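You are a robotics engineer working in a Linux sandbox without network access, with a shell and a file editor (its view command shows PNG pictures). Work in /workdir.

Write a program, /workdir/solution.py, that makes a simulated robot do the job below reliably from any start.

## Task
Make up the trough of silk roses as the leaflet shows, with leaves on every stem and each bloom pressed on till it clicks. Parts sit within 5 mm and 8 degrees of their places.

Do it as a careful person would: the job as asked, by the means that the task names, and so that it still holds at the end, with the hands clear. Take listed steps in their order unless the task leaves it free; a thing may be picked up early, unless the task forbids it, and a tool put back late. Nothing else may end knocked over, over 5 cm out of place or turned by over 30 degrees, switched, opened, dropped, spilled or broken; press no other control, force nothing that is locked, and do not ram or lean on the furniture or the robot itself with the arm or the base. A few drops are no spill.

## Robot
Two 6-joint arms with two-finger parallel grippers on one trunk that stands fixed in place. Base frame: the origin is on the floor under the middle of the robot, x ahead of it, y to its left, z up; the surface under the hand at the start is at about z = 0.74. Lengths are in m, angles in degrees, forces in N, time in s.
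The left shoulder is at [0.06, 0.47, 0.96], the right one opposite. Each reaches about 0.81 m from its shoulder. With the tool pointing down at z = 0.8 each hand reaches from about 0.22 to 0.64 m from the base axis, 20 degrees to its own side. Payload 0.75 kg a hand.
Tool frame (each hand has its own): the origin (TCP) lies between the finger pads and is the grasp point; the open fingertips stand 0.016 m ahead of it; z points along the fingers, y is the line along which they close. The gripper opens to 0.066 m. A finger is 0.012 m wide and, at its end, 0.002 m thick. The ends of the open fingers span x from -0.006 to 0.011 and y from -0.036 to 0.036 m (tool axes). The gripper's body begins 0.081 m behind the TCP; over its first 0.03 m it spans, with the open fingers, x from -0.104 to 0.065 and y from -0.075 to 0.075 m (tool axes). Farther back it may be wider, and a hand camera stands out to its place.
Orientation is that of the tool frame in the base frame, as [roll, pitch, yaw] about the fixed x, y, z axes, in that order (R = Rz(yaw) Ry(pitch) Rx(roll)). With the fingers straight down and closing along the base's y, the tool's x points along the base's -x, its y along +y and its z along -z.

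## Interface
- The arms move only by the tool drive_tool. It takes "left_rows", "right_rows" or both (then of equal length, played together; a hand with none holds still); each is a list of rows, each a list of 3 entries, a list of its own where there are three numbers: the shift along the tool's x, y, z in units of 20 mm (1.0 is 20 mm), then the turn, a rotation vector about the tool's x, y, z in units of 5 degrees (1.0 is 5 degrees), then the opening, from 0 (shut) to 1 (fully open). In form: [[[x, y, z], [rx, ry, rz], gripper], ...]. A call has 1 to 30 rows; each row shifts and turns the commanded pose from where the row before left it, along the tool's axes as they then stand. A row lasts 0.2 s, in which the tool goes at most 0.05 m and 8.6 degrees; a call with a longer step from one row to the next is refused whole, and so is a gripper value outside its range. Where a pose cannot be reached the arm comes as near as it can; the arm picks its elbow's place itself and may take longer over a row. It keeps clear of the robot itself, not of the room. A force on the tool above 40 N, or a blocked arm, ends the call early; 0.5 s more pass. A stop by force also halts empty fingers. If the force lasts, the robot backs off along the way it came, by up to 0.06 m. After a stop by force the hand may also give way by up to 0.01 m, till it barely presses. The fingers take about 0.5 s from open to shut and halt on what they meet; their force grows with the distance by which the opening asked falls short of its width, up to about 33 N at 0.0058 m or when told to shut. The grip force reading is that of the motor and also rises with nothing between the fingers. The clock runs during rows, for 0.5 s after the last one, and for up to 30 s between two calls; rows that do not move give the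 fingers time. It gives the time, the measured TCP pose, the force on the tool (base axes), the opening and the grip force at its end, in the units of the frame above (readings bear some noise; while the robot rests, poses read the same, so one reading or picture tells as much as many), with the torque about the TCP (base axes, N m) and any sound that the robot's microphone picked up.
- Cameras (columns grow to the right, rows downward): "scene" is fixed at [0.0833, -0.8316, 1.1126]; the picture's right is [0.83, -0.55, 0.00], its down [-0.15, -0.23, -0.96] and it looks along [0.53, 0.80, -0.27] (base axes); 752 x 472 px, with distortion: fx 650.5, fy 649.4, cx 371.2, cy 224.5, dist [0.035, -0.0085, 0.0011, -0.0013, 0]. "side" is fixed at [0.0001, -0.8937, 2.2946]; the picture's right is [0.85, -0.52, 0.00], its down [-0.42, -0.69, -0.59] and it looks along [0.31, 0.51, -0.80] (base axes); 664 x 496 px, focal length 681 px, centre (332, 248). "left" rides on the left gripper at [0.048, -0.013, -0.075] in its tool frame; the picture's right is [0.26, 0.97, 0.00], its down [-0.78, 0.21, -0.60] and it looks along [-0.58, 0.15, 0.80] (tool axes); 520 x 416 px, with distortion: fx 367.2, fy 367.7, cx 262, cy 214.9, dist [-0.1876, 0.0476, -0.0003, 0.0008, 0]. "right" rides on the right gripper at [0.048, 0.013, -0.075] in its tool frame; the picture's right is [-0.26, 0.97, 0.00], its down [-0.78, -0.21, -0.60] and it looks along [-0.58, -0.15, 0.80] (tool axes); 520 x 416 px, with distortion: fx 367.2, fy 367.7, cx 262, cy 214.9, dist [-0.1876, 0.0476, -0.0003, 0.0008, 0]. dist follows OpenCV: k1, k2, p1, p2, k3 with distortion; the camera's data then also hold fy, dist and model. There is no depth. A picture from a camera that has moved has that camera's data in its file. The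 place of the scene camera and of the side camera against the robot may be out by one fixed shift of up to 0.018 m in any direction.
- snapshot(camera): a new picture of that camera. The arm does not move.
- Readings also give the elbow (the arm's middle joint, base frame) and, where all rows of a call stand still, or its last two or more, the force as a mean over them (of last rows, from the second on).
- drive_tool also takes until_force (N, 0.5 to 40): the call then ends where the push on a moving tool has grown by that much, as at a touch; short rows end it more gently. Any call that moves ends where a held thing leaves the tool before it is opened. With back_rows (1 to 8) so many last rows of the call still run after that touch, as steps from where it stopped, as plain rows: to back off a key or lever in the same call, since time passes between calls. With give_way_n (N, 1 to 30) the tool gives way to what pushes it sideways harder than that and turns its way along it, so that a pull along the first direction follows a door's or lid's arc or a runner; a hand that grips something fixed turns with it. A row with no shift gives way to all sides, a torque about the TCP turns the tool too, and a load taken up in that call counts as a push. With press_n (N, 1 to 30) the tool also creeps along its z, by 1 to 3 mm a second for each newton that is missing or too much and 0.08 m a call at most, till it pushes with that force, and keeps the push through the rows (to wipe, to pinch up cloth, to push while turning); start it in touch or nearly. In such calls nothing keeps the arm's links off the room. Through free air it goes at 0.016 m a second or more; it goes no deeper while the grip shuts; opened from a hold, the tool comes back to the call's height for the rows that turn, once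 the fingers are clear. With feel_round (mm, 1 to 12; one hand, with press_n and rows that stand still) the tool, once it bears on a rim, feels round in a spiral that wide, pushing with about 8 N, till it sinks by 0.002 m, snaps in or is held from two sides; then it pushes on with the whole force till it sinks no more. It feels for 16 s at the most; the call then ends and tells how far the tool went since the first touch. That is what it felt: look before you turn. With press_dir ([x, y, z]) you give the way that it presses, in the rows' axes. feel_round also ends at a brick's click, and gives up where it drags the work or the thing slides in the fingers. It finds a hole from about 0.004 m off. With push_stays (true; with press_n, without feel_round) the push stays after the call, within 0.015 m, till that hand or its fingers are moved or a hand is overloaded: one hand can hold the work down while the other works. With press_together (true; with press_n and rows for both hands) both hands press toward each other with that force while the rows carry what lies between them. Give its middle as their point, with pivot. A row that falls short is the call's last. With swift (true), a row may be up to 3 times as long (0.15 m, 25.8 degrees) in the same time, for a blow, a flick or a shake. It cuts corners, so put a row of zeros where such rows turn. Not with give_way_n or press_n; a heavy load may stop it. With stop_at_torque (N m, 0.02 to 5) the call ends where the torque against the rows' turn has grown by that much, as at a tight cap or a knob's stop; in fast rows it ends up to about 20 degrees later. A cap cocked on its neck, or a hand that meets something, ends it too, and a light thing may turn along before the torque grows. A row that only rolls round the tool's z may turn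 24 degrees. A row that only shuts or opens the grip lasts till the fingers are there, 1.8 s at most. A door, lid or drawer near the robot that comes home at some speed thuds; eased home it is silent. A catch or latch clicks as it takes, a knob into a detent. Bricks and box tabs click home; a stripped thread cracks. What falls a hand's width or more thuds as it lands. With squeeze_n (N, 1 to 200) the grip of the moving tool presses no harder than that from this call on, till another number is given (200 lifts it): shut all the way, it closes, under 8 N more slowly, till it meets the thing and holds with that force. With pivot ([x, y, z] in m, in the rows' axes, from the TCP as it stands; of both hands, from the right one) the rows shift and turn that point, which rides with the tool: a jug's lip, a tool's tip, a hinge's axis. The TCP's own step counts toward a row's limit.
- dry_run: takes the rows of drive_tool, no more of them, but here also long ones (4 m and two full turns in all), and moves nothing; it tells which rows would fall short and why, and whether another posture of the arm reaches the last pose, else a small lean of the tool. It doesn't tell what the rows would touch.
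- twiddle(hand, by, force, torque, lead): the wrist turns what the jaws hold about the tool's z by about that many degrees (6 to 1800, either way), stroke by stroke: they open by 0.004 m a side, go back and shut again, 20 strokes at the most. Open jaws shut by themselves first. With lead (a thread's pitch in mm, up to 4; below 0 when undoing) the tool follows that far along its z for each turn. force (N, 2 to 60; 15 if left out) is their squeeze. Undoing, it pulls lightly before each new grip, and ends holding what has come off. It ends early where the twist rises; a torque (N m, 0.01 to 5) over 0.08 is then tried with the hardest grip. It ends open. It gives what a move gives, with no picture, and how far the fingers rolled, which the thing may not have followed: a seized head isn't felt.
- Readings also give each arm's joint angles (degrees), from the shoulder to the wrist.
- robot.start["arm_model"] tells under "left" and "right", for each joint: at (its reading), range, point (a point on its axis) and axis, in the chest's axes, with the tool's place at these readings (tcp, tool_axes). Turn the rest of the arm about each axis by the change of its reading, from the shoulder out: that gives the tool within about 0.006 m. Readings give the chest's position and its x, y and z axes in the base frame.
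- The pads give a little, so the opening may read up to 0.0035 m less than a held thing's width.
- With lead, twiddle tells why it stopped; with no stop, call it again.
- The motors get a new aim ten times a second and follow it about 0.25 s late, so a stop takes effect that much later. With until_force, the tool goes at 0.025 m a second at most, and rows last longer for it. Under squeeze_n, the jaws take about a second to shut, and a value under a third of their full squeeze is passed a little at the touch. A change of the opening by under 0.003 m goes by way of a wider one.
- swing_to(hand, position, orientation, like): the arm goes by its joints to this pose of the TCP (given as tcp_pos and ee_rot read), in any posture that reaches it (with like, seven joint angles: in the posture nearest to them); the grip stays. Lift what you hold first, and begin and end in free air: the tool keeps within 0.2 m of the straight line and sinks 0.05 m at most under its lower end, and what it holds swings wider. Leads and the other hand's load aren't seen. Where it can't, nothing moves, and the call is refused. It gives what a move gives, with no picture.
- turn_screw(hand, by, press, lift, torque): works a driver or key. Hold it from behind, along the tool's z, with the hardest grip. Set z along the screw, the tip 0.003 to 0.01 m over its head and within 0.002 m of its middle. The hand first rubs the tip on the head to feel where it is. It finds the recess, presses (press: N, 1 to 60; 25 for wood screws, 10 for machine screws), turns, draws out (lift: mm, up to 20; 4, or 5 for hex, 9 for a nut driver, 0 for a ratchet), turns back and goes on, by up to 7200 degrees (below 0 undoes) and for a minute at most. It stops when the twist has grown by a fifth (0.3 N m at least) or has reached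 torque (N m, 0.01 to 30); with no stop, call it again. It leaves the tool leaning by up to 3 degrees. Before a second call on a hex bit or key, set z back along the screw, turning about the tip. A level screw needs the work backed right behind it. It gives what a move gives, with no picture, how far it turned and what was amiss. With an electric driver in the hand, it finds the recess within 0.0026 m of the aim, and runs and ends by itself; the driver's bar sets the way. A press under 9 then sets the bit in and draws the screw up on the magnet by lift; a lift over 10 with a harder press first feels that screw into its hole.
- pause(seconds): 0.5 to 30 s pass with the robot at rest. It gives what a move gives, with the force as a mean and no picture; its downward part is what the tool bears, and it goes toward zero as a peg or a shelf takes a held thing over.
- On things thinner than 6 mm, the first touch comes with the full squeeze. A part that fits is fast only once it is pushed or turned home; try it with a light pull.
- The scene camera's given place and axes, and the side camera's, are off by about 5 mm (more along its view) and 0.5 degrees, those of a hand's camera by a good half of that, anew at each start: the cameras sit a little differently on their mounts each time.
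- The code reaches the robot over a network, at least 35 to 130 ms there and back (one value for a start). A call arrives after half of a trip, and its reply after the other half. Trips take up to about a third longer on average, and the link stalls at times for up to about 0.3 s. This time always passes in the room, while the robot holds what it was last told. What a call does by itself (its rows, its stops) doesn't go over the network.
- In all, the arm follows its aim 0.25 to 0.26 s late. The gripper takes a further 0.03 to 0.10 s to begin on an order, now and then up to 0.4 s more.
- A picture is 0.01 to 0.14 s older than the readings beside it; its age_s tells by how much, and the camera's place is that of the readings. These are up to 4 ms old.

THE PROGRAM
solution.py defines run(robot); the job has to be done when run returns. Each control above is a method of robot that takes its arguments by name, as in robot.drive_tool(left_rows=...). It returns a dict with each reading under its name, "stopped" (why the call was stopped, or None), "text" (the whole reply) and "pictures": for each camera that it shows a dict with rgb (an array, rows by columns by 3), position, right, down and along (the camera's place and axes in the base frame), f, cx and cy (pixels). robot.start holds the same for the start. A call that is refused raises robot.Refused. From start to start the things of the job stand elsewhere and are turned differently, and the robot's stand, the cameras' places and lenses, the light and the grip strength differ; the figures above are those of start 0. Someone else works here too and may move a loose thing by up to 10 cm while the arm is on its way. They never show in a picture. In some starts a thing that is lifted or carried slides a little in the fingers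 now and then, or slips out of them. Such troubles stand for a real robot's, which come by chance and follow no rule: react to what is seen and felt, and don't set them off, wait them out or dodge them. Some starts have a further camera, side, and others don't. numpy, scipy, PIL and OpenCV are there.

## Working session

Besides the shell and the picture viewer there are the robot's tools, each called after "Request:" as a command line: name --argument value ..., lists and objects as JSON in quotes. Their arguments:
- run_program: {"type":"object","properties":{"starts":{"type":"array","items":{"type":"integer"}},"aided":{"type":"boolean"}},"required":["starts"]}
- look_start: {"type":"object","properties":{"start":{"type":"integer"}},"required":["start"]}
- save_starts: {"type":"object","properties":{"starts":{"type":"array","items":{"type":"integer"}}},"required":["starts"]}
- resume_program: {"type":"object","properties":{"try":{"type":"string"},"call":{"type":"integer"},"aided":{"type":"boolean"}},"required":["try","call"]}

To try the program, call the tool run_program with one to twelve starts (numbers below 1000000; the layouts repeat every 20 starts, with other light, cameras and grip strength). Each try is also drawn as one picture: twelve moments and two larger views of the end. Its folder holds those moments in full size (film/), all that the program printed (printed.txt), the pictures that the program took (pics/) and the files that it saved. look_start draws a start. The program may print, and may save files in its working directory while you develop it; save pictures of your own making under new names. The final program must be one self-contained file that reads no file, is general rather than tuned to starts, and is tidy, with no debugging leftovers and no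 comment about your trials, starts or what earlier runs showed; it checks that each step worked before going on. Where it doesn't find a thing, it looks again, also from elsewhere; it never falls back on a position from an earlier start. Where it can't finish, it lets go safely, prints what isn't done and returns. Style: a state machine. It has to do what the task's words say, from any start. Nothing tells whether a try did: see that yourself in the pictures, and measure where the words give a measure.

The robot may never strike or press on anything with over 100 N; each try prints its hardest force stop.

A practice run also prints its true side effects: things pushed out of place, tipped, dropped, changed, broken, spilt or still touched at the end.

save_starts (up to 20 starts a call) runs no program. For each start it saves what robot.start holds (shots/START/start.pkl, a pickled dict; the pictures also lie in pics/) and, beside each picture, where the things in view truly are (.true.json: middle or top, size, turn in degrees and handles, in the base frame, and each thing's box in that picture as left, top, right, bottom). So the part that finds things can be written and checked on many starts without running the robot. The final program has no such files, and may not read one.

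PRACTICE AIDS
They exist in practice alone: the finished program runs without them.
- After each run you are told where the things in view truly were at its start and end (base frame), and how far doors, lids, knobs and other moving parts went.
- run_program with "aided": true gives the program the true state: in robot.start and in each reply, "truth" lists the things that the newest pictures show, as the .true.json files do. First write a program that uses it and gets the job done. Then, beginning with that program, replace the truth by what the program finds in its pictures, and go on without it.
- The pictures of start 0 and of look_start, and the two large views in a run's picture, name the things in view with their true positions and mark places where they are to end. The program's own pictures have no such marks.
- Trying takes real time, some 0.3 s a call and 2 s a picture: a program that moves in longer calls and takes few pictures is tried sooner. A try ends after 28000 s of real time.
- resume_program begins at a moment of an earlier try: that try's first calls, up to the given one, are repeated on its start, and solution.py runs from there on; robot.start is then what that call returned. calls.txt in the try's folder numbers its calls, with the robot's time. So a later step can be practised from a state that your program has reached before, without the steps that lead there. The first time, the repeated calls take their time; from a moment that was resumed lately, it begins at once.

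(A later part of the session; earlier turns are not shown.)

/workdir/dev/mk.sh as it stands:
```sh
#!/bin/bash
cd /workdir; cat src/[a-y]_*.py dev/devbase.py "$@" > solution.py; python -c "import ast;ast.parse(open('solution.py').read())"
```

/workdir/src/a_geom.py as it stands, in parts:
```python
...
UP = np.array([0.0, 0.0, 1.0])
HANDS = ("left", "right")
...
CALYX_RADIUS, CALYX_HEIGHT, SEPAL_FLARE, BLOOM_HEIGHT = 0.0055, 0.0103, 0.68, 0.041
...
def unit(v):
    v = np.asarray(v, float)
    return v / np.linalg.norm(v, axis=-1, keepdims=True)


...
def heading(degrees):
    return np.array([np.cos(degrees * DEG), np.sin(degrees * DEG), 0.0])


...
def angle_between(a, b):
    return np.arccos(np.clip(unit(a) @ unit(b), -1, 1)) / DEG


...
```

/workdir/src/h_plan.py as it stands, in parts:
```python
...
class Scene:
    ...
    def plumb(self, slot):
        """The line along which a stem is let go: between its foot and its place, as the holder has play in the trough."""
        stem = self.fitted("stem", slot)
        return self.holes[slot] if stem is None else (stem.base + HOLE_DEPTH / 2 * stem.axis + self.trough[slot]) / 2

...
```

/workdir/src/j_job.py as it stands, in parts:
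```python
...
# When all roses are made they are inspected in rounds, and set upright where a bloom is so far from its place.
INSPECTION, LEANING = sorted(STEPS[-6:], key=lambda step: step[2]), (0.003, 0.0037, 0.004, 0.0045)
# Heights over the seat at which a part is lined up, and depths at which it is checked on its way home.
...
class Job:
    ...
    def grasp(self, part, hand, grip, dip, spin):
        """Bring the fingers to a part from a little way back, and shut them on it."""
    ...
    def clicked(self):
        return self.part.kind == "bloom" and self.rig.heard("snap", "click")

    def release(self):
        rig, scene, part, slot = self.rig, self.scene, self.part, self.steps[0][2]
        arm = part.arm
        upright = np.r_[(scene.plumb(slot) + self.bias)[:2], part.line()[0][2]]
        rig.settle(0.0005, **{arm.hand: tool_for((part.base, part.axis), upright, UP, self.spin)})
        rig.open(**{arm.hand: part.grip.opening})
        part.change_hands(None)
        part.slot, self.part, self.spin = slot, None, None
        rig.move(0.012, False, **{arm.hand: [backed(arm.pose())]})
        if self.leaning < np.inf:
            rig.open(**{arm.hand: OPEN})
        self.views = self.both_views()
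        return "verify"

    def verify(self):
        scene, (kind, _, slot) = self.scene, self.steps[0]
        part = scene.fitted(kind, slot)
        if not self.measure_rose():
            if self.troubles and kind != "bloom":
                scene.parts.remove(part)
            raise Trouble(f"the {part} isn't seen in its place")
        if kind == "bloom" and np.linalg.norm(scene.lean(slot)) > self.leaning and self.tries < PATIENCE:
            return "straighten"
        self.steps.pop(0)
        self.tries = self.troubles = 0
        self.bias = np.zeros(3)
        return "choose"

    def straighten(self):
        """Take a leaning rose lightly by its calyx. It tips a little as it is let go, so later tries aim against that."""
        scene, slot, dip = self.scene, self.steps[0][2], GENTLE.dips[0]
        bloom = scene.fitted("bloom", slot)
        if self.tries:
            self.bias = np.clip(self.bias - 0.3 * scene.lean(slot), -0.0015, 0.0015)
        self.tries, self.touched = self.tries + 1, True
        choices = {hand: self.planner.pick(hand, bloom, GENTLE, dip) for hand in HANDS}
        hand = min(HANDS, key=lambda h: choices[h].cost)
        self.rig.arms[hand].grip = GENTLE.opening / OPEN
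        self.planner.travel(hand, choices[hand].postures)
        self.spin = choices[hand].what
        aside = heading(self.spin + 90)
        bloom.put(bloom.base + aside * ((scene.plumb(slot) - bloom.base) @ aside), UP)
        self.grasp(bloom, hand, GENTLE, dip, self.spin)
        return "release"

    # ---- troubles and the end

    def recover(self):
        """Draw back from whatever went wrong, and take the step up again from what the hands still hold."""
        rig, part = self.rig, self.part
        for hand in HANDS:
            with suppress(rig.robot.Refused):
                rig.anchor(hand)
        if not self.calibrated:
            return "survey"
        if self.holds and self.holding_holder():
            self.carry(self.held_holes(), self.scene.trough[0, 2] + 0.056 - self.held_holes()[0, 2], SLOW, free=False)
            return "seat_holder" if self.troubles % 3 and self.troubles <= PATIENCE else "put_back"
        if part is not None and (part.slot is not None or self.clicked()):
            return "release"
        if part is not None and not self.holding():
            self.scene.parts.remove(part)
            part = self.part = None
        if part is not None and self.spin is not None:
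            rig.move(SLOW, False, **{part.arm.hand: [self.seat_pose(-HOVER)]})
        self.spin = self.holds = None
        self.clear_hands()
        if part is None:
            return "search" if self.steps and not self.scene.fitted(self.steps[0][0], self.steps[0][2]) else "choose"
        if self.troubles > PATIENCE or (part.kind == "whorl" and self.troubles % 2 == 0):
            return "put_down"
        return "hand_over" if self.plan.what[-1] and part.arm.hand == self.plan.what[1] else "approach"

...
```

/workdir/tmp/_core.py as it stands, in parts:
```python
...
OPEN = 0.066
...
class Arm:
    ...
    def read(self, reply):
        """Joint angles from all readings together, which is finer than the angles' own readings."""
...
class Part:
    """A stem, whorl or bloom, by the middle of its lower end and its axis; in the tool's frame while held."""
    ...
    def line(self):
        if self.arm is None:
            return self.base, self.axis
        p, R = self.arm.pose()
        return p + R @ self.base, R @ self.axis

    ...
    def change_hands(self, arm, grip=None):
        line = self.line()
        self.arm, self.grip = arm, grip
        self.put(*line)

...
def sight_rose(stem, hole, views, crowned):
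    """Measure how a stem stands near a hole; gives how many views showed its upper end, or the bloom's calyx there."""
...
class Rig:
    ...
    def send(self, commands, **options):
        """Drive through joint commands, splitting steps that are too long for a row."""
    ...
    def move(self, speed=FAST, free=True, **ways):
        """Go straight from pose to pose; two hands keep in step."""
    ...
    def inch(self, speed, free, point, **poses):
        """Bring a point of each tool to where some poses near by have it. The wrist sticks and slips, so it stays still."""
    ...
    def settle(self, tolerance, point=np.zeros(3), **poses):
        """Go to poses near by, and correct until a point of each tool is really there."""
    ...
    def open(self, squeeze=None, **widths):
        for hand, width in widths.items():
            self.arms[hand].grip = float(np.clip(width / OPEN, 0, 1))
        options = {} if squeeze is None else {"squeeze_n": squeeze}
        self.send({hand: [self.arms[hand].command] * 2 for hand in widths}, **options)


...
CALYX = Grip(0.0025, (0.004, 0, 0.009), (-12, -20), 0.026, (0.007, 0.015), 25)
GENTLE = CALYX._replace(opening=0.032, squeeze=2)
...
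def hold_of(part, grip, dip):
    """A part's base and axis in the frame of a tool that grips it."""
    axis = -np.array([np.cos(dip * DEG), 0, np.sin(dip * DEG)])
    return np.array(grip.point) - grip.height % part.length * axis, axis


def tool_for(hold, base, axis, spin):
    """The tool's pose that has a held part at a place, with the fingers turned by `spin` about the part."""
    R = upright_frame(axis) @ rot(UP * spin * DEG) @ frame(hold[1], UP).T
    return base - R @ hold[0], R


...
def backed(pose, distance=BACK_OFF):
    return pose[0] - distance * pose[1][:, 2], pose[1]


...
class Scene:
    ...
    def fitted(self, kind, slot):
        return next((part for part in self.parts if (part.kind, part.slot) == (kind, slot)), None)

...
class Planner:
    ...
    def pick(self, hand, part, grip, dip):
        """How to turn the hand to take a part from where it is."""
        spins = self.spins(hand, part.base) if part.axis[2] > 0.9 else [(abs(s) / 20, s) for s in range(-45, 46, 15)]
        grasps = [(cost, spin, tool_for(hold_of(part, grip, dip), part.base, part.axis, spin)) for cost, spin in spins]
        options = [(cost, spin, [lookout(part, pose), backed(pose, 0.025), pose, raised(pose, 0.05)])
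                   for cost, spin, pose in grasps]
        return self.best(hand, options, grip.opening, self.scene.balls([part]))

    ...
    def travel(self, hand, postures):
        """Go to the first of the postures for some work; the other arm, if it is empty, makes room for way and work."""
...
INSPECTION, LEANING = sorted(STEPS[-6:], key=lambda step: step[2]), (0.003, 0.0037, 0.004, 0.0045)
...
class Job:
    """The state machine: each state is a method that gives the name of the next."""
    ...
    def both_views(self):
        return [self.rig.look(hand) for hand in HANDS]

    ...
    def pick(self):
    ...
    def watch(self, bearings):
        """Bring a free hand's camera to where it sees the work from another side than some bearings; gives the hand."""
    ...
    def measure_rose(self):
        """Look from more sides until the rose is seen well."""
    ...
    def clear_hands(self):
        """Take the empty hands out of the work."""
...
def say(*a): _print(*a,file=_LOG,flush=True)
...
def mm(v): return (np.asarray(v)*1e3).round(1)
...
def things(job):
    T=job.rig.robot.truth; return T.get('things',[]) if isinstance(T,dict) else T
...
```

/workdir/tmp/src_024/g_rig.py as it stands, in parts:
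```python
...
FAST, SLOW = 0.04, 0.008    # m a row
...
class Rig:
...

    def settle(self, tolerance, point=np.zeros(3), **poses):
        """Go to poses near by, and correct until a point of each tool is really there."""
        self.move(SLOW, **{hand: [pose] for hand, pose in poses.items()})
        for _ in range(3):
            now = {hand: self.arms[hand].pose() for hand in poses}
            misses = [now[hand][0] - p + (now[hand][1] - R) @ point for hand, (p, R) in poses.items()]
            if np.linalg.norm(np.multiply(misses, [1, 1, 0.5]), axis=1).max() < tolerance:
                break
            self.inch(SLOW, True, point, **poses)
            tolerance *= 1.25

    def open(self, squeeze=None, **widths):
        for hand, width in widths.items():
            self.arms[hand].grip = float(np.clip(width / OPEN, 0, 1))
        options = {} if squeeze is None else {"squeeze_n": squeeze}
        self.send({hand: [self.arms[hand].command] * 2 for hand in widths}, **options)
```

```bash
cd /workdir; cat > dev/x5.py <<'E'
RESUME='/workdir/runs/024_start119/s_0673_choose.pkl'
def experiment(job):
    rig,scene,pl=job.rig,job.scene,job.planner
    for slot,variants in PLAN:
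        job.steps=[INSPECTION[slot]]; job.views=[]; job.measure_rose()
        bloom,stem=scene.fitted('bloom',slot),scene.fitted('stem',slot); dip=-12
        ch={h:pl.pick(h,bloom,GENTLE,dip) for h in HANDS}; hand=min(HANDS,key=lambda h:ch[h].cost); arm=rig.arms[hand]; spin=ch[hand].what
        arm.grip=GENTLE.opening/OPEN; pl.travel(hand,ch[hand].postures)
        hold=hold_of(bloom,CALYX,dip); aside,ahead=heading(spin+90),heading(spin); F=np.array([aside,ahead])
        job.part,job.spin=bloom,spin; bloom.change_hands(arm,CALYX); keep=bloom.base,bloom.axis; bloom.base,bloom.axis=hold
        job.watch([spin]); bloom.base,bloom.axis=keep; bloom.change_hands(None); job.part=None
        hole=scene.holes[slot]; z=bloom.base[2]
        pose=lambda s: tool_for(hold,np.r_[(hole+s*aside)[:2],z],UP,spin)
        def peek():
            V=job.both_views(); s2=Part('stem',stem.sort,stem.base); n=sight_rose(s2,hole,V,True)
            t=[t for t in things(job) if 'whorl' in t['name'] and np.linalg.norm(np.array(t['centre'])[:2]-hole[:2])<.02]
            return f"top {mm(F@(s2.base+s2.length*s2.axis-hole))} foot {mm(F@(s2.base-hole))} {angle_between(s2.axis,UP):.1f}"+(f" (whorl {mm(F@(t[0]['centre']-hole))})" if t else '')
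        say('slot',slot,hand,'spin',spin,'hole-trough',mm(F@(hole-scene.trough[slot])),peek())
        full=(stem.length-.01)/.04*.0017+.001
        for mode,way,t in variants:
            t*=.001; slack=.0015 if mode!='grip' else 0
            rig.move(0.012,**{hand:[backed(pose(0),.025)]}); rig.settle(.0008,**{hand:pose(0)})
            if mode=='grip': rig.open(squeeze=2,**{hand:0})
            else: rig.open(**{hand:.011+2*slack})
            w=arm.width; point=hold[0]
            if mode!='once': rig.inch(.003,False,point,**{hand:pose(-way*(full+slack))})
            rig.inch(.003,False,point,**{hand:pose(way*(t+slack-.001))})
            for _ in range(3):
                got=way*(arm.pose()[0]-pose(0)[0])@aside-slack
                if got>t-.0003: break
                rig.inch(.001,False,point,**{hand:pose(way*(t+slack))})
            got=way*(arm.pose()[0]-pose(0)[0])@aside-slack
            held=peek()
            rig.open(**{hand:GENTLE.opening}); rig.move(0.012,False,**{hand:[backed(arm.pose())]})
            say(f'{mode} way {way} t {t*1e3:.1f} got {got*1e3:.1f} w {w} | held {held} | after {peek()}')
        job.clear_hands()
V=[('fork',w,t) for t in (0,1.5,3,4.5) for w in (1,-1,1)]+[('grip',w,t) for t in (1.5,3) for w in (1,-1,1)]
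PLAN=[(3,V),(1,V)]
Job.work=lambda job,state: experiment(job)
E
dev/mk.sh dev/x5.py
```

```text
(no output)
```

Request:
resume_program --try "024_start119" --call 673 --aided true

```text
start 119: the program ran to its end; ended at 2019 s after 509 calls; force stops 0; side effects: none; picture: runs/025_start119/film.png
truly, at the start (base frame, m): stoneware trough middle [0.58, 0.01, 0.778], turned -90.0 degrees; green stem holder middle [0.46, 0.01, 0.776], turned -90.0 degrees; short stem middle [0.55, 0.343, 0.822], turned -90.0 degrees; leaf whorl middle [0.47, 0.405, 0.758], turned -90.0 degrees; medium stem middle [0.552, 0.416, 0.838], turned -90.0 degrees; leaf whorl middle [0.47, 0.33, 0.758], turned -73.0 degrees; long stem middle [0.618, 0.415, 0.853], turned -90.0 degrees; leaf whorl middle [0.47, 0.255, 0.758], turned -56.0 degrees; long stem middle [0.621, 0.271, 0.852], turned -90.0 degrees; leaf whorl middle [0.44, -0.235, 0.758], turned -39.0 degrees; medium stem middle [0.622, 0.344, 0.838], turned -90.0 degrees; leaf whorl middle [0.44, -0.31, 0.758], turned -22.0 degrees; short stem middle [0.55, 0.271, 0.822], turned -90.0 degrees; leaf whorl middle [0.44, -0.385, 0.758], turned -5.0 degrees; cream rose bloom middle [0.621, -0.235, 0.782], turned -90.0 degrees; red rose bloom middle [0.536, -0.388, 0.782], turned -40.0 degrees
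truly, at the end (base frame, m): stoneware trough middle [0.58, 0.01, 0.778], turned -90.0 degrees; green stem holder middle [0.58, 0.011, 0.796], turned -90.0 degrees; short stem middle [0.578, 0.162, 0.853], turned -99.0 degrees; leaf whorl middle [0.577, 0.163, 0.889], turned -74.0 degrees; medium stem middle [0.581, 0.102, 0.868], turned -101.0 degrees; leaf whorl middle [0.583, 0.103, 0.919], turned -87.0 degrees; long stem middle [0.578, 0.043, 0.883], turned -107.0 degrees; leaf whorl middle [0.576, 0.045, 0.949], turned -80.0 degrees; long stem middle [0.582, -0.017, 0.883], turned -109.0 degrees; leaf whorl middle [0.577, -0.137, 0.889], turned 4.0 degrees; medium stem middle [0.578, -0.078, 0.868], turned 117.0 degrees; leaf whorl middle [0.577, -0.076, 0.919], turned 5.0 degrees; short stem middle [0.578, -0.138, 0.853], turned -163.0 degrees; leaf whorl middle [0.583, -0.015, 0.949], turned 12.0 degrees; cream rose bloom middle [0.577, -0.136, 0.935], turned -103.0 degrees; red rose bloom middle [0.583, 0.105, 0.965], turned 83.0 degrees
left 1 t 2019.1
```

```bash
cd /workdir; cat runs/025_start119/log.txt | cut -c1-220
```

```text
slot 3 left spin -8.644335974229172 hole-trough [1.6 1.4] top [-5.3 -5.5] foot [-0.4  0.3] 2.2 (whorl [-3.9 -3. ])
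fork way 1 t 0.0 got 0.4 w 0.0142 | held top [ 0.2 -6.4] foot [-0.1  0.4] 1.9 (whorl [ 0.8 -4.8]) | after top [ 0.3 -6.9] foot [-0.5  0.6] 2.2 (whorl [ 0.8 -4.8])
fork way -1 t 0.0 got -0.2 w 0.0142 | held top [-1.6 -6.5] foot [0.3 0. ] 1.9 (whorl [-0.1 -4.6]) | after top [-1.1 -6.8] foot [-0.3  0.2] 2.0 (whorl [-0.1 -4.6])
fork way 1 t 0.0 got -0.3 w 0.0142 | held top [-0.5 -6.5] foot [ 0.3 -0.4] 1.8 (whorl [-0.1 -4.6]) | after top [-0.3 -6.9] foot [ 0.1 -0.2] 1.9 (whorl [-0.1 -4.6])
fork way 1 t 1.5 got 1.3 w 0.0142 | held top [ 0.1 -6.8] foot [ 0.3 -0.1] 1.9 (whorl [-0.1 -4.6]) | after top [ 0.2 -7.4] foot [-0.2  0. ] 2.1 (whorl [-0.1 -4.6])
fork way -1 t 1.5 got 2.0 w 0.0146 | held top [-3.6 -8.3] foot [ 0.6 -0.5] 2.5 (whorl [-2.4 -6.3]) | after top [-3.3 -8.3] foot [ 0.1 -0.7] 2.4 (whorl [-2.4 -6.3])
fork way 1 t 1.5 got 1.8 w 0.0136 | held top [ 2.3 -9. ] foot [ 0.3 -0.4] 2.5 (whorl [ 2.7 -6.1]) | after top [ 2.6 -9.4] foot [-0.1 -0.3] 2.7 (whorl [ 2.7 -6.1])
fork way 1 t 3.0 got 2.8 w 0.0136 | held top [ 2.3 -8.8] foot [ 0.1 -0.5] 2.5 (whorl [ 2.5 -7.1]) | after top [ 2.9 -9. ] foot [-0.1 -0.3] 2.7 (whorl [ 2.5 -7.1])
fork way -1 t 3.0 got 3.0 w 0.0136 | held top [-4.7 -8.5] foot [ 0.8 -0.9] 2.7 (whorl [-2.4 -6.3]) | after top [-4.  -8.4] foot [ 0.3 -0.9] 2.5 (whorl [-2.4 -6.3])
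fork way 1 t 3.0 got 3.5 w 0.0138 | held top [ 2.6 -9. ] foot [ 0.4 -0.9] 2.4 (whorl [ 2.7 -6.1]) | after top [ 3.1 -9.1] foot [ 0.2 -0.7] 2.6 (whorl [ 2.5 -7.1])
fork way 1 t 4.5 got 4.3 w 0.0138 | held top [ 3.4 -9.2] foot [ 0.4 -0.7] 2.6 (whorl [ 2.5 -7.1]) | after top [ 3.  -9.7] foot [ 0.1 -0.5] 2.8 (whorl [ 2.5 -7.1])
fork way -1 t 4.5 got 4.4 w 0.0138 | held top [-6.  -8.7] foot [ 0.7 -1. ] 2.9 (whorl [-3.4 -6.2]) | after top [-5.6 -8.6] foot [ 0.4 -1.1] 2.8 (whorl [-4.4 -6. ])
fork way 1 t 4.5 got 4.5 w 0.0138 | held top [ 3.8 -9.8] foot [ 0.4 -0.7] 2.8 (whorl [ 2.5 -7.1]) | after top [-3. -9.] foot [ 0.1 -0.7] 2.6 (whorl [-2.4 -6.3])
grip way 1 t 1.5 got 1.6 w 0.0078 | held top [ 1.8 -9.9] foot [-0.1 -0.6] 2.7 (whorl [ 1.4 -7.9]) | after top [ 2.7 -3.6] foot [-0.1 -0.5] 1.2 (whorl [ 2.1 -3. ])
grip way -1 t 1.5 got 1.6 w 0.0109 | held top [-1.7 -3.1] foot [ 0.4 -1. ] 0.8 (whorl [-0.7 -1.5]) | after top [-2.9  0.7] foot [ 0.8 -1.9] 1.3 (whorl [-2.2  1.7])
grip way 1 t 1.5 got 1.5 w 0.0106 | held top [1.  0.2] foot [ 0.2 -0.3] 0.3 (whorl [1.8 1.1]) | after top [1.6 0.6] foot [-0.1 -0.5] 0.6 (whorl [1.8 1.1])
grip way 1 t 3.0 got 2.5 w 0.0114 | held top [ 1.9 -3.6] foot [ 0.7 -0.3] 1.0 (whorl [ 1.3 -1.8]) | after top [-4.7  1.1] foot [-0.1 -0.6] 1.4 (whorl [-3.2  1.9])
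grip way -1 t 3.0 got 2.8 w 0.0114 | held top [-2.9  0.9] foot [ 0.8 -1.6] 1.3 (whorl [-2.2  1.7]) | after top [ 4.8 -0.1] foot [ 0.5 -1.3] 1.3 (whorl [ 3.6 -0.1])
grip way 1 t 3.0 got 2.8 w 0.0114 | held top [ 2.8 -0.3] foot [ 0.4 -1.1] 0.7 (whorl [2.6 0. ]) | after top [3.  0.5] foot [ 0.6 -1.4] 0.9 (whorl [2.7 1. ])
slot 1 left spin -7.522514401056114 hole-trough [1.6 1.4] top [-5.   1.1] foot [ 0.7 -2. ] 2.2 (whorl [-4.2  2. ])
fork way 1 t 0.0 got -0.2 w 0.0142 | held top [-0.5  0.1] foot [ 0.5 -1.2] 0.6 (whorl [-0.2  1.5]) | after top [-0.1  0.7] foot [ 0.4 -1.3] 0.7 (whorl [-0.2  1.5])
fork way -1 t 0.0 got -0.1 w 0.0146 | held top [-0.9 -0.2] foot [ 0.9 -0.5] 0.6 (whorl [-0.2  1.5]) | after top [0.  0.2] foot [ 0.2 -1.2] 0.5 (whorl [-0.2  1.5])
fork way 1 t 0.0 got -0.0 w 0.0136 | held top [ 0.  -0.5] foot [ 0.4 -0.9] 0.2 (whorl [-0.2  1.5]) | after top [0.3 0.1] foot [ 0.3 -1.3] 0.5 (whorl [-0.2  1.5])
fork way 1 t 1.5 got 2.1 w 0.0141 | held top [ 2. -0.] foot [ 0.2 -0.9] 0.7 (whorl [0.7 1.3]) | after top [2.  0.2] foot [ 0.1 -0.9] 0.7 (whorl [0.7 1.3])
fork way -1 t 1.5 got 1.4 w 0.0162 | held top [-2.7 -0.1] foot [ 1.1 -1. ] 1.3 (whorl [-1.2  1.6]) | after top [-2.   0.7] foot [ 0.5 -1.5] 1.2 (whorl [-1.2  1.6])
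fork way 1 t 1.5 got 1.2 w 0.0141 | held top [ 1.  -0.2] foot [ 0.6 -0.7] 0.2 (whorl [0.7 1.3]) | after top [1.4 0.6] foot [ 0.4 -1.3] 0.7 (whorl [0.7 1.3])
fork way 1 t 3.0 got 3.2 w 0.0128 | held top [3.6 0.1] foot [ 0.4 -0.6] 1.1 (whorl [2.7 1.1]) | after top [-2.2  1.1] foot [ 0.1 -1. ] 1.0 (whorl [-2.2  1.7])
fork way -1 t 3.0 got 3.5 w 0.0126 | held top [-5.4  0.3] foot [ 1.2 -1.4] 2.3 (whorl [-3.2  1.9]) | after top [-4.5  1.3] foot [ 0.7 -1.9] 2.1 (whorl [-3.2  1.9])
fork way 1 t 3.0 got 3.8 w 0.0133 | held top [ 3.8 -0.1] foot [ 1.4 -0.8] 0.9 (whorl [3.8 1.9]) | after top [4.1 0.5] foot [ 0.4 -1.1] 1.4 (whorl [2.7 1.1])
fork way 1 t 4.5 got 3.9 w 0.0134 | held top [4.2 0.6] foot [ 0.5 -0.8] 1.3 (whorl [3.8 1.9]) | after top [-1.5  1.4] foot [ 0.2 -1. ] 1.0 (whorl [-1.2  1.6])
fork way -1 t 4.5 got 4.2 w 0.0134 | held top [-6.3 -0.4] foot [ 1.2 -1.2] 2.6 (whorl [-4.3  1. ]) | after top [-4.4  1. ] foot [ 0.7 -1.7] 2.0 (whorl [-3.4  0.9])
fork way 1 t 4.5 got 4.8 w 0.0134 | held top [5.2 0. ] foot [ 0.7 -0.9] 1.6 (whorl [4.7 0.8]) | after top [1.  0.7] foot [ 0.6 -1.3] 0.7 (whorl [0.7 1.3])
grip way 1 t 1.5 got 1.9 w 0.0114 | held top [ 1.1 -0.1] foot [ 1.3 -0.8] 0.3 (whorl [1.7 1.2]) | after top [2.1 0.7] foot [ 0.5 -1.2] 0.8 (whorl [2.7 1.1])
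grip way -1 t 1.5 got 1.4 w 0.0109 | held top [-2.   0.7] foot [ 0.8 -0.9] 1.1 (whorl [-0.2  1.5]) | after top [-1.4  1.4] foot [ 0.5 -1.4] 1.2 (whorl [-1.2  1.6])
grip way 1 t 1.5 got 2.2 w 0.0114 | held top [2.  0.1] foot [-0.  -0.1] 0.7 (whorl [1.7 1.2]) | after top [2.2 0.7] foot [-0.1 -0.4] 0.9 (whorl [1.7 1.2])
grip way 1 t 3.0 got 2.7 w 0.0114 | held top [1.9 0.8] foot [ 0.6 -0. ] 0.5 (whorl [2.9 2.1]) | after top [2.  0.8] foot [-0.2 -0.4] 0.9 (whorl [1.9 2.2])
grip way -1 t 3.0 got 2.8 w 0.0115 | held top [-3.5  0.2] foot [ 0.7 -1.1] 1.5 (whorl [-2.2  1.7]) | after top [-3.3  0.8] foot [ 0.5 -1.5] 1.5 (whorl [-2.2  1.7])
grip way 1 t 3.0 got 3.2 w 0.0114 | held top [ 2.7 -0. ] foot [ 0.3 -0.5] 0.9 (whorl [1.7 1.2]) | after top [3.1 0.5] foot [ 0.1 -0.7] 1.1 (whorl [1.7 1.2])
LEAN
END left 1 t 2019.1 wall 999
```

```bash
cd /workdir; cat > dev/x6.py <<'E'
RESUME='/workdir/runs/024_start119/s_0673_choose.pkl'
def experiment(job):
    rig,scene,pl=job.rig,job.scene,job.planner; rng=np.random.default_rng(1)
    for slot,variants in PLAN:
        job.steps=[INSPECTION[slot]]; job.views=[]; job.measure_rose()
        bloom,stem=scene.fitted('bloom',slot),scene.fitted('stem',slot); dip=-12
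        ch={h:pl.pick(h,bloom,GENTLE,dip) for h in HANDS}; hand=min(HANDS,key=lambda h:ch[h].cost); arm=rig.arms[hand]; spin=ch[hand].what
        arm.grip=GENTLE.opening/OPEN; pl.travel(hand,ch[hand].postures)
        hold=hold_of(bloom,CALYX,dip); aside,ahead=heading(spin+90),heading(spin); F=np.array([aside,ahead])
        job.part,job.spin=bloom,spin; bloom.change_hands(arm,CALYX); keep=bloom.base,bloom.axis; bloom.base,bloom.axis=hold
        job.watch([spin]); bloom.base,bloom.axis=keep; bloom.change_hands(None); job.part=None
        hole=scene.holes[slot]; z=bloom.base[2]; point=hold[0]
        pose=lambda s,up=0: tool_for(hold,np.r_[(hole+np.array(s)@F)[:2],z+up],UP,spin)
        def peek():
            V=job.both_views(); s2=Part('stem',stem.sort,stem.base); n=sight_rose(s2,hole,V,True)
            return F@(s2.base+(s2.length-.008)*s2.axis-hole)
        def go(s,up,tol):
            for k in range(3):
                rig.inch(.003,False,point,**{hand:pose(s,up)})
                p,R=arm.pose(); p0,R0=pose(s,up); miss=p+R@point-p0-R0@point
                if np.linalg.norm(miss[:2])<tol: break
            return miss
        def handle(now,goal,lift=0,over=0,fork=True,tol=.0005,sq=2):
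            rig.settle(.0008,**{hand:pose([goal[0] if tol<.001 else now[0],now[1]])})
            rig.open(squeeze=sq,**{hand:0}); w=arm.width
            p,R=arm.pose(); up=(p+R@point)[2]-z+lift; got=F@(p+R@point-hole); goal=np.array([goal[0],goal[1]+got[1]-now[1]])
            if over: rig.inch(.003,False,point,**{hand:pose(goal+over*unit(goal-now),up)})
            miss=go(goal,up,tol)
            if fork: rig.open(**{hand:.0135}); rig.send({hand:[arm.command]*3})
            w2=arm.width
            rig.open(**{hand:.026})
            return f'w {w} {w2} miss {mm(F@miss)} dz {mm(miss[2])}'
        now=peek(); say('slot',slot,hand,'spin',spin,mm(now))
        rig.move(0.012,**{hand:[backed(pose([0,0]),.025)]})
        for name in variants:
            if np.linalg.norm(now)<.0045:
                handle(now,.0065*heading(rng.uniform(0,360))[:2],tol=.002); now=peek()
            before=now; info=handle(now,np.zeros(2),**KINDS[name]); now=peek()
            say(f'{name} from {mm(before)} to {mm(now)} |{np.linalg.norm(now)*1e3:.1f}| {info}')
        rig.move(0.012,False,**{hand:[backed(arm.pose())]})
        job.clear_hands()
KINDS=dict(plain=dict(fork=False),fork=dict(),lift=dict(lift=.0015),over=dict(over=.002),liftplain=dict(lift=.0015,fork=False))
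V=list(KINDS)*7
PLAN=[(3,V),(2,V)]
Job.work=lambda job,state: experiment(job)
E
dev/mk.sh dev/x6.py
```

```text
(no output)
```

Request:
resume_program --try "024_start119" --call 673

```text
start 119: the program ran to its end; ended at 2747 s after 1201 calls; force stops 0; side effects: none; picture: runs/026_start119/film.png
truly, at the start (base frame, m): stoneware trough middle [0.58, 0.01, 0.778], turned -90.0 degrees; green stem holder middle [0.46, 0.01, 0.776], turned -90.0 degrees; short stem middle [0.55, 0.343, 0.822], turned -90.0 degrees; leaf whorl middle [0.47, 0.405, 0.758], turned -90.0 degrees; medium stem middle [0.552, 0.416, 0.838], turned -90.0 degrees; leaf whorl middle [0.47, 0.33, 0.758], turned -73.0 degrees; long stem middle [0.618, 0.415, 0.853], turned -90.0 degrees; leaf whorl middle [0.47, 0.255, 0.758], turned -56.0 degrees; long stem middle [0.621, 0.271, 0.852], turned -90.0 degrees; leaf whorl middle [0.44, -0.235, 0.758], turned -39.0 degrees; medium stem middle [0.622, 0.344, 0.838], turned -90.0 degrees; leaf whorl middle [0.44, -0.31, 0.758], turned -22.0 degrees; short stem middle [0.55, 0.271, 0.822], turned -90.0 degrees; leaf whorl middle [0.44, -0.385, 0.758], turned -5.0 degrees; cream rose bloom middle [0.621, -0.235, 0.782], turned -90.0 degrees; red rose bloom middle [0.536, -0.388, 0.782], turned -40.0 degrees
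truly, at the end (base frame, m): stoneware trough middle [0.58, 0.01, 0.778], turned -90.0 degrees; green stem holder middle [0.581, 0.011, 0.796], turned -90.0 degrees; short stem middle [0.58, 0.159, 0.853], turned -99.0 degrees; leaf whorl middle [0.579, 0.158, 0.889], turned -74.0 degrees; medium stem middle [0.58, 0.099, 0.868], turned -99.0 degrees; leaf whorl middle [0.578, 0.097, 0.919], turned -91.0 degrees; long stem middle [0.582, 0.043, 0.883], turned -94.0 degrees; leaf whorl middle [0.583, 0.044, 0.949], turned 179.0 degrees; long stem middle [0.579, -0.022, 0.883], turned -98.0 degrees; leaf whorl middle [0.578, -0.136, 0.889], turned 3.0 degrees; medium stem middle [0.579, -0.081, 0.868], turned 117.0 degrees; leaf whorl middle [0.578, -0.082, 0.919], turned 5.0 degrees; short stem middle [0.579, -0.138, 0.853], turned -163.0 degrees; leaf whorl middle [0.577, -0.024, 0.949], turned 42.0 degrees; cream rose bloom middle [0.578, -0.136, 0.935], turned -104.0 degrees; red rose bloom middle [0.576, 0.096, 0.965], turned 84.0 degrees
left 1 t 2747.2
```

```bash
cd /workdir; grep -v "^slot" runs/026_start119/log.txt | sort -s -k1,1 | cut -c1-220; grep slot runs/026_start119/log.txt
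```

```text
END left 1 t 2747.2 wall 2095
LEAN
fork from [-6.2 -1.3] to [-3.7  1.4] |3.9| w 0.0109 0.0131 miss [-0.8 -0.1] dz 0.3
fork from [ 3.7 -2.9] to [-3.8 -3.8] |5.3| w 0.0109 0.0138 miss [ 0.1 -0.1] dz 0.7
fork from [-4.  -4.9] to [-1.  -1.5] |1.9| w 0.0106 0.0136 miss [-0.4 -0.3] dz 0.2
fork from [-2.1 -7.2] to [0.1 1.1] |1.1| w 0.0106 0.0136 miss [-0.2 -0.2] dz -0.0
fork from [-4.8  0.8] to [-0.3  0.5] |0.6| w 0.0109 0.0138 miss [ 0.4 -0.1] dz -1.3
fork from [-6.5  4.4] to [0.4 3.1] |3.1| w 0.0109 0.0138 miss [0.2 0.2] dz 0.1
fork from [ 3.1 -6. ] to [-1.  -1.8] |2.1| w 0.0102 0.0133 miss [-0.5 -0.4] dz 0.1
fork from [-6.2  1. ] to [-1.6  2.3] |2.8| w 0.0112 0.013 miss [-0.2  0.7] dz -0.4
fork from [-5.2 -2.3] to [3.4 0.6] |3.5| w 0.0107 0.0136 miss [ 0.3 -0.2] dz 0.4
fork from [3.7 1.9] to [-0.6  0.4] |0.7| w 0.0102 0.0133 miss [0.5 0.8] dz 0.2
fork from [3.8 0.5] to [1.4 0.8] |1.6| w 0.0106 0.0136 miss [0.3 0.2] dz -0.9
fork from [ 3.9 -4.5] to [ 1.1 -0.2] |1.2| w 0.0107 0.0138 miss [-0.   0.3] dz 2.2
fork from [-5.1  2.1] to [-1.2  1.1] |1.6| w 0.0107 0.0138 miss [-0.9 -0.1] dz 1.5
fork from [ 3.3 -4. ] to [ 2.3 -0.4] |2.3| w 0.0102 0.0131 miss [-0.5 -0.1] dz 0.9
lift from [-5.4 -2.5] to [-0.5  0.1] |0.5| w 0.0109 0.0138 miss [-0.4 -0.1] dz 0.9
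lift from [-3.8 -3.8] to [-5.7 -3.4] |6.7| w 0.0107 0.0136 miss [ 0.  -0.4] dz -1.6
lift from [ 0.4 -6.6] to [-1.6  3.2] |3.5| w 0.0104 0.0134 miss [-0.9 -0.4] dz 1.0
lift from [-5.6  1.3] to [-5.1  0.7] |5.2| w 0.0106 0.0136 miss [-0.4 -0.2] dz -0.7
lift from [ 0.9 -6.8] to [1.7 0. ] |1.7| w 0.0106 0.0134 miss [0.  0.1] dz 0.5
lift from [0.2 3. ] to [0.7 1.6] |1.7| w 0.0106 0.0136 miss [ 0.4 -0.1] dz -0.7
lift from [-1.5 -7.3] to [-0.2  0.4] |0.5| w 0.0102 0.0133 miss [-0.1  0. ] dz -1.7
lift from [ 4.6 -1.6] to [-1.   2.4] |2.6| w 0.0112 0.0134 miss [-0.1 -0.1] dz 0.1
lift from [ 2.6 -2.1] to [2.7 1.2] |2.9| w 0.0109 0.0133 miss [-0.3 -0.1] dz 0.7
lift from [-4.7 -3.7] to [ 3.2 -0.5] |3.2| w 0.0107 0.0138 miss [ 0.1 -0.2] dz -1.2
lift from [-6.8  1.5] to [-0.9  1.8] |2.0| w 0.0107 0.0136 miss [-0.2  0.3] dz 0.7
lift from [-5.  -3.5] to [ 3.4 -0.5] |3.5| w 0.0107 0.0138 miss [0.1 0.2] dz -0.1
lift from [-1.  -5.6] to [0.9 3.2] |3.3| w 0.0107 0.0136 miss [-0.5  0.2] dz -0.3
lift from [ 0.9 -5.7] to [0.7 0.8] |1.1| w 0.0107 0.0136 miss [-0.1  0.1] dz 0.3
liftplain from [ 2.1 -6.3] to [-3.2 -4.7] |5.7| w 0.0107 0.0106 miss [-0.1 -0. ] dz -0.8
liftplain from [-2.1 -2.4] to [-3.6  0.3] |3.6| w 0.0106 0.0106 miss [-1.5  0.4] dz 4.8
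liftplain from [-6.1 -2.6] to [0.2 1.3] |1.3| w 0.0106 0.0106 miss [0.4 0.3] dz -0.5
liftplain from [-5.1 -0.3] to [1.5 1. ] |1.8| w 0.0104 0.0102 miss [0.6 0.5] dz 1.1
liftplain from [-5.2  1.8] to [-0.1  2.3] |2.3| w 0.0102 0.0102 miss [-0.4  0.1] dz 0.8
liftplain from [-5.2  1.8] to [-5.1 -3.4] |6.2| w 0.0104 0.0104 miss [0.1 0. ] dz -2.2
liftplain from [-5.3 -2.7] to [-2.9 -1.4] |3.2| w 0.0102 0.0102 miss [-0.1 -0.4] dz -1.0
liftplain from [ 0.1 -5.5] to [ 4.8 -3.1] |5.7| w 0.0106 0.0106 miss [ 0.3 -0.4] dz -1.3
liftplain from [ 4.8 -2.7] to [3.8 0.6] |3.8| w 0.0107 0.0107 miss [-0.3 -0.3] dz -0.4
liftplain from [-4.8 -4.1] to [ 3.  -0.1] |3.0| w 0.0106 0.0106 miss [-0.2  0.4] dz 0.0
liftplain from [2.8 2.3] to [0.9 2.2] |2.4| w 0.0102 0.0102 miss [-0.2  0.1] dz -0.6
liftplain from [ 2.9 -6.1] to [ 3. -0.] |3.0| w 0.0107 0.0107 miss [0.  0.4] dz 1.3
liftplain from [ 1.5 -6.4] to [ 3.1 -0.7] |3.2| w 0.0107 0.0106 miss [ 0.2 -0.1] dz -1.2
liftplain from [ 0.7 -7.3] to [2.8 0.9] |3.0| w 0.0104 0.0104 miss [-1.7 -0.5] dz -1.9
over from [4.  0.2] to [-3.2  0.5] |3.2| w 0.0102 0.0133 miss [-1.5 -0.2] dz 2.3
over from [-5.7 -3.4] to [-3.6  0.8] |3.7| w 0.0107 0.0136 miss [-0.8 -0.5] dz 0.0
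over from [-4.4  3.4] to [ 3.5 -0.7] |3.6| w 0.0102 0.0133 miss [0.4 0. ] dz 0.5
over from [-5.1  0.7] to [-5.1 -0.3] |5.1| w 0.0102 0.0133 miss [-0.1  0.1] dz 0.6
over from [-0.8  3.5] to [-3.8  0.2] |3.8| w 0.0102 0.0133 miss [-0.2  0.4] dz 2.3
over from [-1.4  3.2] to [-5.2  1.8] |5.6| w 0.0106 0.0138 miss [0.2 0.3] dz -0.2
over from [-2.5  3.4] to [-5.3 -2.7] |5.9| w 0.0107 0.0138 miss [-0.2  0.2] dz 0.6
over from [ 4.6 -1.2] to [1.9 1.4] |2.3| w 0.0112 0.0131 miss [ 0.6 -0.3] dz -0.2
over from [2.4 3.7] to [0.7 2.9] |3.0| w 0.0104 0.0134 miss [-0.3 -0.1] dz 0.3
over from [ 1.  -6.1] to [-1.6 -1.3] |2.1| w 0.0106 0.0138 miss [-1.1 -0.1] dz 0.7
over from [-5.5  1.8] to [0.  2.2] |2.2| w 0.011 0.0139 miss [ 0.1 -0.1] dz 1.1
over from [-1.5 -6.7] to [ 3.6 -0.4] |3.7| w 0.0106 0.013 miss [0.3 0.1] dz -0.4
over from [2.1 1. ] to [-0.5  1.5] |1.6| w 0.0107 0.0138 miss [-0.  -0.1] dz 1.6
over from [ 3.3 -3.4] to [-1.2  2.5] |2.8| w 0.0104 0.0134 miss [0.3 0.3] dz 0.0
plain from [-5.1 -5. ] to [-6.2 -1.3] |6.3| w 0.011 0.0109 miss [-0.4  0.1] dz 0.4
plain from [-3.2 -4.7] to [-1.7  0. ] |1.7| w 0.0106 0.0104 miss [-0.7 -0.2] dz 1.6
plain from [-4.7  2.5] to [-4.  -4.9] |6.3| w 0.0106 0.0106 miss [-1.4 -0.4] dz 0.9
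plain from [4.3 0.4] to [-0.4  0.3] |0.5| w 0.0106 0.0106 miss [0.4 0.1] dz 0.1
plain from [-3.2  2.5] to [-4.8  0.8] |4.8| w 0.0107 0.0107 miss [-0.3  0.3] dz 0.8
plain from [2.6 2.7] to [-0.9  3.3] |3.4| w 0.0104 0.0104 miss [ 0.  -0.4] dz -0.1
plain from [-5.1 -3.4] to [ 3.1 -6. ] |6.8| w 0.0104 0.0102 miss [-0.7 -0.1] dz -1.6
plain from [ 4.7 -3.4] to [ 3.5 -0.2] |3.5| w 0.0114 0.0114 miss [-0.2  0.2] dz 0.3
plain from [ 4.8 -3.1] to [ 0.4 -2.2] |2.3| w 0.0106 0.0104 miss [0.3 0.3] dz 0.7
plain from [-4.6  0.8] to [-1.3  3.6] |3.8| w 0.0102 0.0102 miss [-0.3 -0.3] dz 0.2
plain from [ 4.6 -3.8] to [ 3.7 -1.7] |4.1| w 0.0106 0.0106 miss [ 0.2 -0.4] dz 0.7
plain from [-4.4 -5.4] to [2.9 0. ] |2.9| w 0.0107 0.0107 miss [-1.4 -0.4] dz 0.2
plain from [-5.4  0.4] to [-1.2  1.8] |2.2| w 0.0106 0.0106 miss [0.1 0.2] dz -0.2
plain from [-3.5 -8.4] to [ 3.3 -4. ] |5.2| w 0.0102 0.0102 miss [-0.3  0.1] dz 0.2
slot 3 left spin -8.642536208647641 [-5.1 -5. ]
slot 2 left spin 9.70285852799104 [ 4.7 -3.4]
```

```bash
cd /workdir; python - <<'E'
s=open('src/g_rig.py').read()
a=s.index("    def settle"); b=s.index("    def open(")
s=s[:a]+'''    def home_in(self, tolerance, point, **poses):
        """Inch on until a point of each tool is really where some poses have it."""
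        for _ in range(3):
            now = {hand: self.arms[hand].pose() for hand in poses}
            misses = [now[hand][0] - p + (now[hand][1] - R) @ point for hand, (p, R) in poses.items()]
            if np.linalg.norm(np.multiply(misses, [1, 1, 0.5]), axis=1).max() < tolerance:
                break
            self.inch(0.004, True, point, **poses)
            tolerance *= 1.25

    def settle(self, tolerance, point=np.zeros(3), **poses):
        self.move(SLOW, **{hand: [pose] for hand, pose in poses.items()})
        self.home_in(tolerance, point, **poses)

'''+s[b:]
s=s.replace("self.inch(0.004, True, point, **poses)","self.inch(SLOW, True, point, **poses)")
open('src/g_rig.py','w').write(s)
s=open('src/j_job.py').read()
a=s.index("    def release"); b=s.index("    def verify")
s=s[:a]+'''    def upright_pose(self):
        """The tool's pose that has the held part straight over the foot of its stem."""
        part = self.part
        place = np.r_[(self.scene.plumb(self.steps[0][2]) + self.bias)[:2], part.line()[0][2]]
        return tool_for((part.base, part.axis), place, UP, self.spin)

    def release(self):
        self.part.slot = self.steps[0][2]
        self.rig.settle(0.0005, self.part.base, **{self.part.arm.hand: self.upright_pose()})
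        return "let_go"

    def let_go(self):
        """A rose springs aside as the grip on its calyx ends, so the fingers first stay close around it."""
        rig, part, arm = self.rig, self.part, self.part.arm
        part.change_hands(None, part.grip)
        if part.grip in (CALYX, GENTLE):
            rig.open(rows=5, **{arm.hand: 2 * CALYX_RADIUS + 0.002})
        rig.open(**{arm.hand: part.grip.opening})
        self.part = self.spin = None
        rig.move(0.012, False, **{arm.hand: [backed(arm.pose())]})
        if self.leaning < np.inf:
            rig.open(**{arm.hand: OPEN})
        self.views = self.both_views()
        return "verify"

'''+s[b:]
s=s.replace('''        part.change_hands(None, part.grip)
        if part.grip in (CALYX, GENTLE):
            rig.open(rows=5, **{arm.hand: 2 * CALYX_RADIUS + 0.002})
        rig.open(**{arm.hand: part.grip.opening})
        self.part = self.spin = None
''','''        if part.grip in (CALYX, GENTLE):
            rig.open(rows=5, **{arm.hand: 2 * CALYX_RADIUS + 0.002})
        rig.open(**{arm.hand: part.grip.opening})
        part.change_hands(None)
        self.part = self.spin = None
''')
s=s.replace('''        self.grasp(bloom, hand, GENTLE, dip, self.spin)
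        return "release"
''','''        self.grasp(bloom, hand, GENTLE, dip, self.spin)
        self.rig.home_in(0.0005, bloom.base, **{hand: self.upright_pose()})
        return "let_go"
''')
s=s.replace('''        if part is not None and (part.slot is not None or self.clicked()):
            return "release"
''','''        if part is not None and (part.slot is not None or self.clicked()):
            return "release" if part.slot is None else "let_go"
''')
s=s.replace("(0.003, 0.0037, 0.004, 0.0045)","(0.003, 0.0033, 0.0037, 0.0042)")
open('src/j_job.py','w').write(s)
s=open('src/g_rig.py').read()
s=s.replace("def open(self, squeeze=None, **widths):","def open(self, squeeze=None, rows=2, **widths):").replace("[self.arms[hand].command] * 2 for hand in widths","[self.arms[hand].command] * rows for hand in widths")
open('src/g_rig.py','w').write(s)
E
grep -n "fitted" src/h_plan.py | head; grep -H "PRINT" runs/02[1-4]_start*/log.txt | grep -v "Done" | sed 's/runs\///;s/\/log.txt:PRINT//' | cut -c1-150
```

```text
66:    def fitted(self, kind, slot):
73:        stem = self.fitted("stem", slot)
78:        stem = self.fitted("stem", slot)
80:            if (part := self.fitted(kind, slot)) is not None:
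85:        base, axis = self.fitted("bloom", slot).line()
90:        stem = self.fitted("stem", slot)
187:        return self.best(hand, options, grip.opening, self.scene.balls([self.scene.fitted("stem", slot)]))
022_start108 choose: no short stem is found
022_start108 choose: no short stem is found
022_start108 choose: no short stem is found
022_start108 choose: no short stem is found
022_start108 choose: no short stem is found
022_start108 choose: no short stem is found
022_start108 choose: no short stem is found
022_start108 Not done: short stem in place 1, short stem in place 6, medium stem in place 2, medium stem in place 5, long stem in place 3, long stem i
022_start111 press: the pink bloom won't go home
022_start111 approach: no posture of the left arm fits
022_start111 approach: no posture of the left arm fits
022_start111 approach: no posture of the left arm fits
022_start111 approach: no posture of the left arm fits
022_start111 approach: no posture of the left arm fits
022_start111 approach: no posture of the left arm fits
022_start111 Not done: pink bloom in place 3, pink bloom in place 4
022_start113 hand_over: the left hand missed the cream bloom
022_start113 hand_over: the left hand missed the red bloom
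022_start114 press: the leaf whorl won't go home
022_start114 approach: stopped in row 17 (right hand): the held thing left the tool; the commanded pose is now the measured one
022_start114 choose: no red bloom is found
022_start114 choose: no red bloom is found
022_start114 choose: no red bloom is found
022_start114 choose: no red bloom is found
022_start114 choose: no red bloom is found
022_start114 choose: no red bloom is found
022_start114 Not done: red bloom in place 5, pink bloom in place 3, pink bloom in place 4
022_start115 straighten: the right hand missed the red bloom
022_start115 recover: it found no way there; nothing moved
022_start115 recover: it found no way there; nothing moved
022_start115 recover: it found no way there; nothing moved
022_start115 recover: it found no way there; nothing moved
022_start115 recover: it found no way there; nothing moved
022_start115 recover: it found no way there; nothing moved
022_start115 recover: it found no way there; nothing moved
022_start115 recover: it found no way there; nothing moved
022_start115 Not done: check of rose 5, check of rose 6
024_start118 press: the cream bloom won't go home
024_start118 press: the cream bloom won't go home
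024_start121 press: the pink bloom won't go home
024_start128 press: the cream bloom won't go home
024_start128 press: the cream bloom won't go home
024_start131 press: the pink bloom won't go home
```

```bash
cd /workdir; python - <<'E'
s=open('src/j_job.py').read()
s=s.replace('''        self.part.slot = self.steps[0][2]
        self.rig.settle(0.0005, self.part.base, **{self.part.arm.hand: self.upright_pose()})
''','''        self.rig.settle(0.0005, self.part.base, **{self.part.arm.hand: self.upright_pose()})
        self.part.slot = self.steps[0][2]
''')
open('src/j_job.py','w').write(s)
E
cat dev/fake.py; cd dev; timeout 500 python fake.py 022.109 56 2>&1 | tail -5; cd ..; dev/mk.sh dev/x0.py
```

```text
"""Kinematic stand-in: runs the job from a saved state with the pictures bypassed."""
from lib import *
import _core as C
class Fake:
    class Refused(Exception): pass
    def __init__(s,job):
        import copy
        s.job=job; s.A={h:copy.deepcopy(a) for h,a in job.rig.arms.items()}; s.t=0; s.start={}; s.worst={}
    def reply(s,text=''):
        r=dict(t=round(s.t,1),stopped=None,text=text,truth=[])
        for h,a in s.A.items():
            p,R=a.chain(a.q)[:2]; q=np.zeros(7); q[JOINTS]=a.q/DEG; w=a.grip*.066; J=s.job
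            if a.grip==0:
                if J.holds: w=.04
                elif J.steps[0][0]=='bloom': w=.011 if R[2,2]>0 else .048
                else: w=.004 if J.steps[0][0]=='stem' else .012
            r.update({h+'_tcp_pos':p,h+'_ee_rot':Rotation.from_matrix(R).as_euler('xyz',degrees=True),h+'_joint angles':q,h+'_gripper_width':w,h+'_wrist_force':[0,0,0],h+'_grip_force':0})
        return r
    def go(s,a,p,R):
        c,e=a.solve(p,R,a.command,true=False); assert e<.003,('reach',a.hand,p)
        if np.abs(c-a.command).max()>25*DEG: say('joint jump',a.hand,(a.command/DEG).round(),(c/DEG).round())
        a.command=c; a.commanded=p,R
        for _ in range(2): a.q=np.clip(a.q,c-a.lead(a.q,np.ones(6)),c-a.lead(a.q,-np.ones(6)))
    def drive_tool(s,left_rows=None,right_rows=None,**kw):
        n=len(left_rows or right_rows); assert n<=30
        for k in range(n):
            for h,rows in(('left',left_rows),('right',right_rows)):
                if not rows: continue
                a=s.A[h]; d,w,g=rows[k]; assert np.linalg.norm(d)<=2.5 and np.linalg.norm(w)<=1.72; p,R=a.commanded; s.go(a,p+R@d*.02,R@rot(np.array(w)*5*DEG)); a.grip=g
        s.t+=.2*n+.6; return s.reply()
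    def swing_to(s,hand,position,orientation,like=None):
        a=s.A[hand]; a.command=np.array(like)[JOINTS]*DEG; s.go(a,np.array(position),Rotation.from_euler('xyz',orientation,degrees=True).as_matrix()); return s.reply()
    def pause(s,seconds): return s.reply()
def bypass():
    C.Rig.look=lambda rig,h:type('V',(),dict(p=rig.arms[h].camera(rig.arms[h].q)[0])); C.sight_rose=lambda s,hole,v,c:(s.put(hole-HOLE_DEPTH*UP,unit([.02*np.random.rand()*2,.01,1]) if c else UP),len(v))[1]; C.sight_part=lambda *a:[1]; C.adjust_row=lambda v,h,s:(h,6); C.Job.spot=lambda *a:True; C.Job.gauge=lambda *a:None; C.Job.sight_stem=lambda *a:[1]
    C.Rig.heard=lambda rig,*w:'snap' in w and rig.robot.r.job.spin is not None and rig.robot.r.job.part.line()[0][2]<rig.robot.r.job.scene.mouth('bloom',rig.robot.r.job.steps[0][2])[2]-.01
if __name__=='__main__':
    f=sorted(glob.glob(rundir(sys.argv[1])+f'/s_{int(sys.argv[2]):04d}_*'))[0]; job=load_job(f); os.chdir('/workdir/tmp/off'); [os.remove(x) for x in glob.glob('s_*')]
    job.scene.parts=[p for p in job.scene.parts if not(p.kind=='bloom' and p.base[1]>0)]; job.scene.note_stands(); job.steps=list(STEPS); job.views=[]; job.calibrated=True; job.rounds=list(LEANING[:2]); job.leaning=np.inf; job.touched=True; job.bias=np.zeros(3)
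    job.rig.robot=Spy(Fake(job)); bypass()
    try: job.work(os.path.basename(f)[7:-4])
    finally: os.system('grep -v "align->\\|press->\\|release->\\|verify->" /workdir/tmp/off/log.txt | cut -c1-150')
611 choose->verify t=1298 cpu 0.0 
615 choose->finish t=1309 cpu 0.0 
615 finish->report t=1314 cpu 0.2 
PRINT Done.
618 report->None t=1314 cpu 0.0 
```

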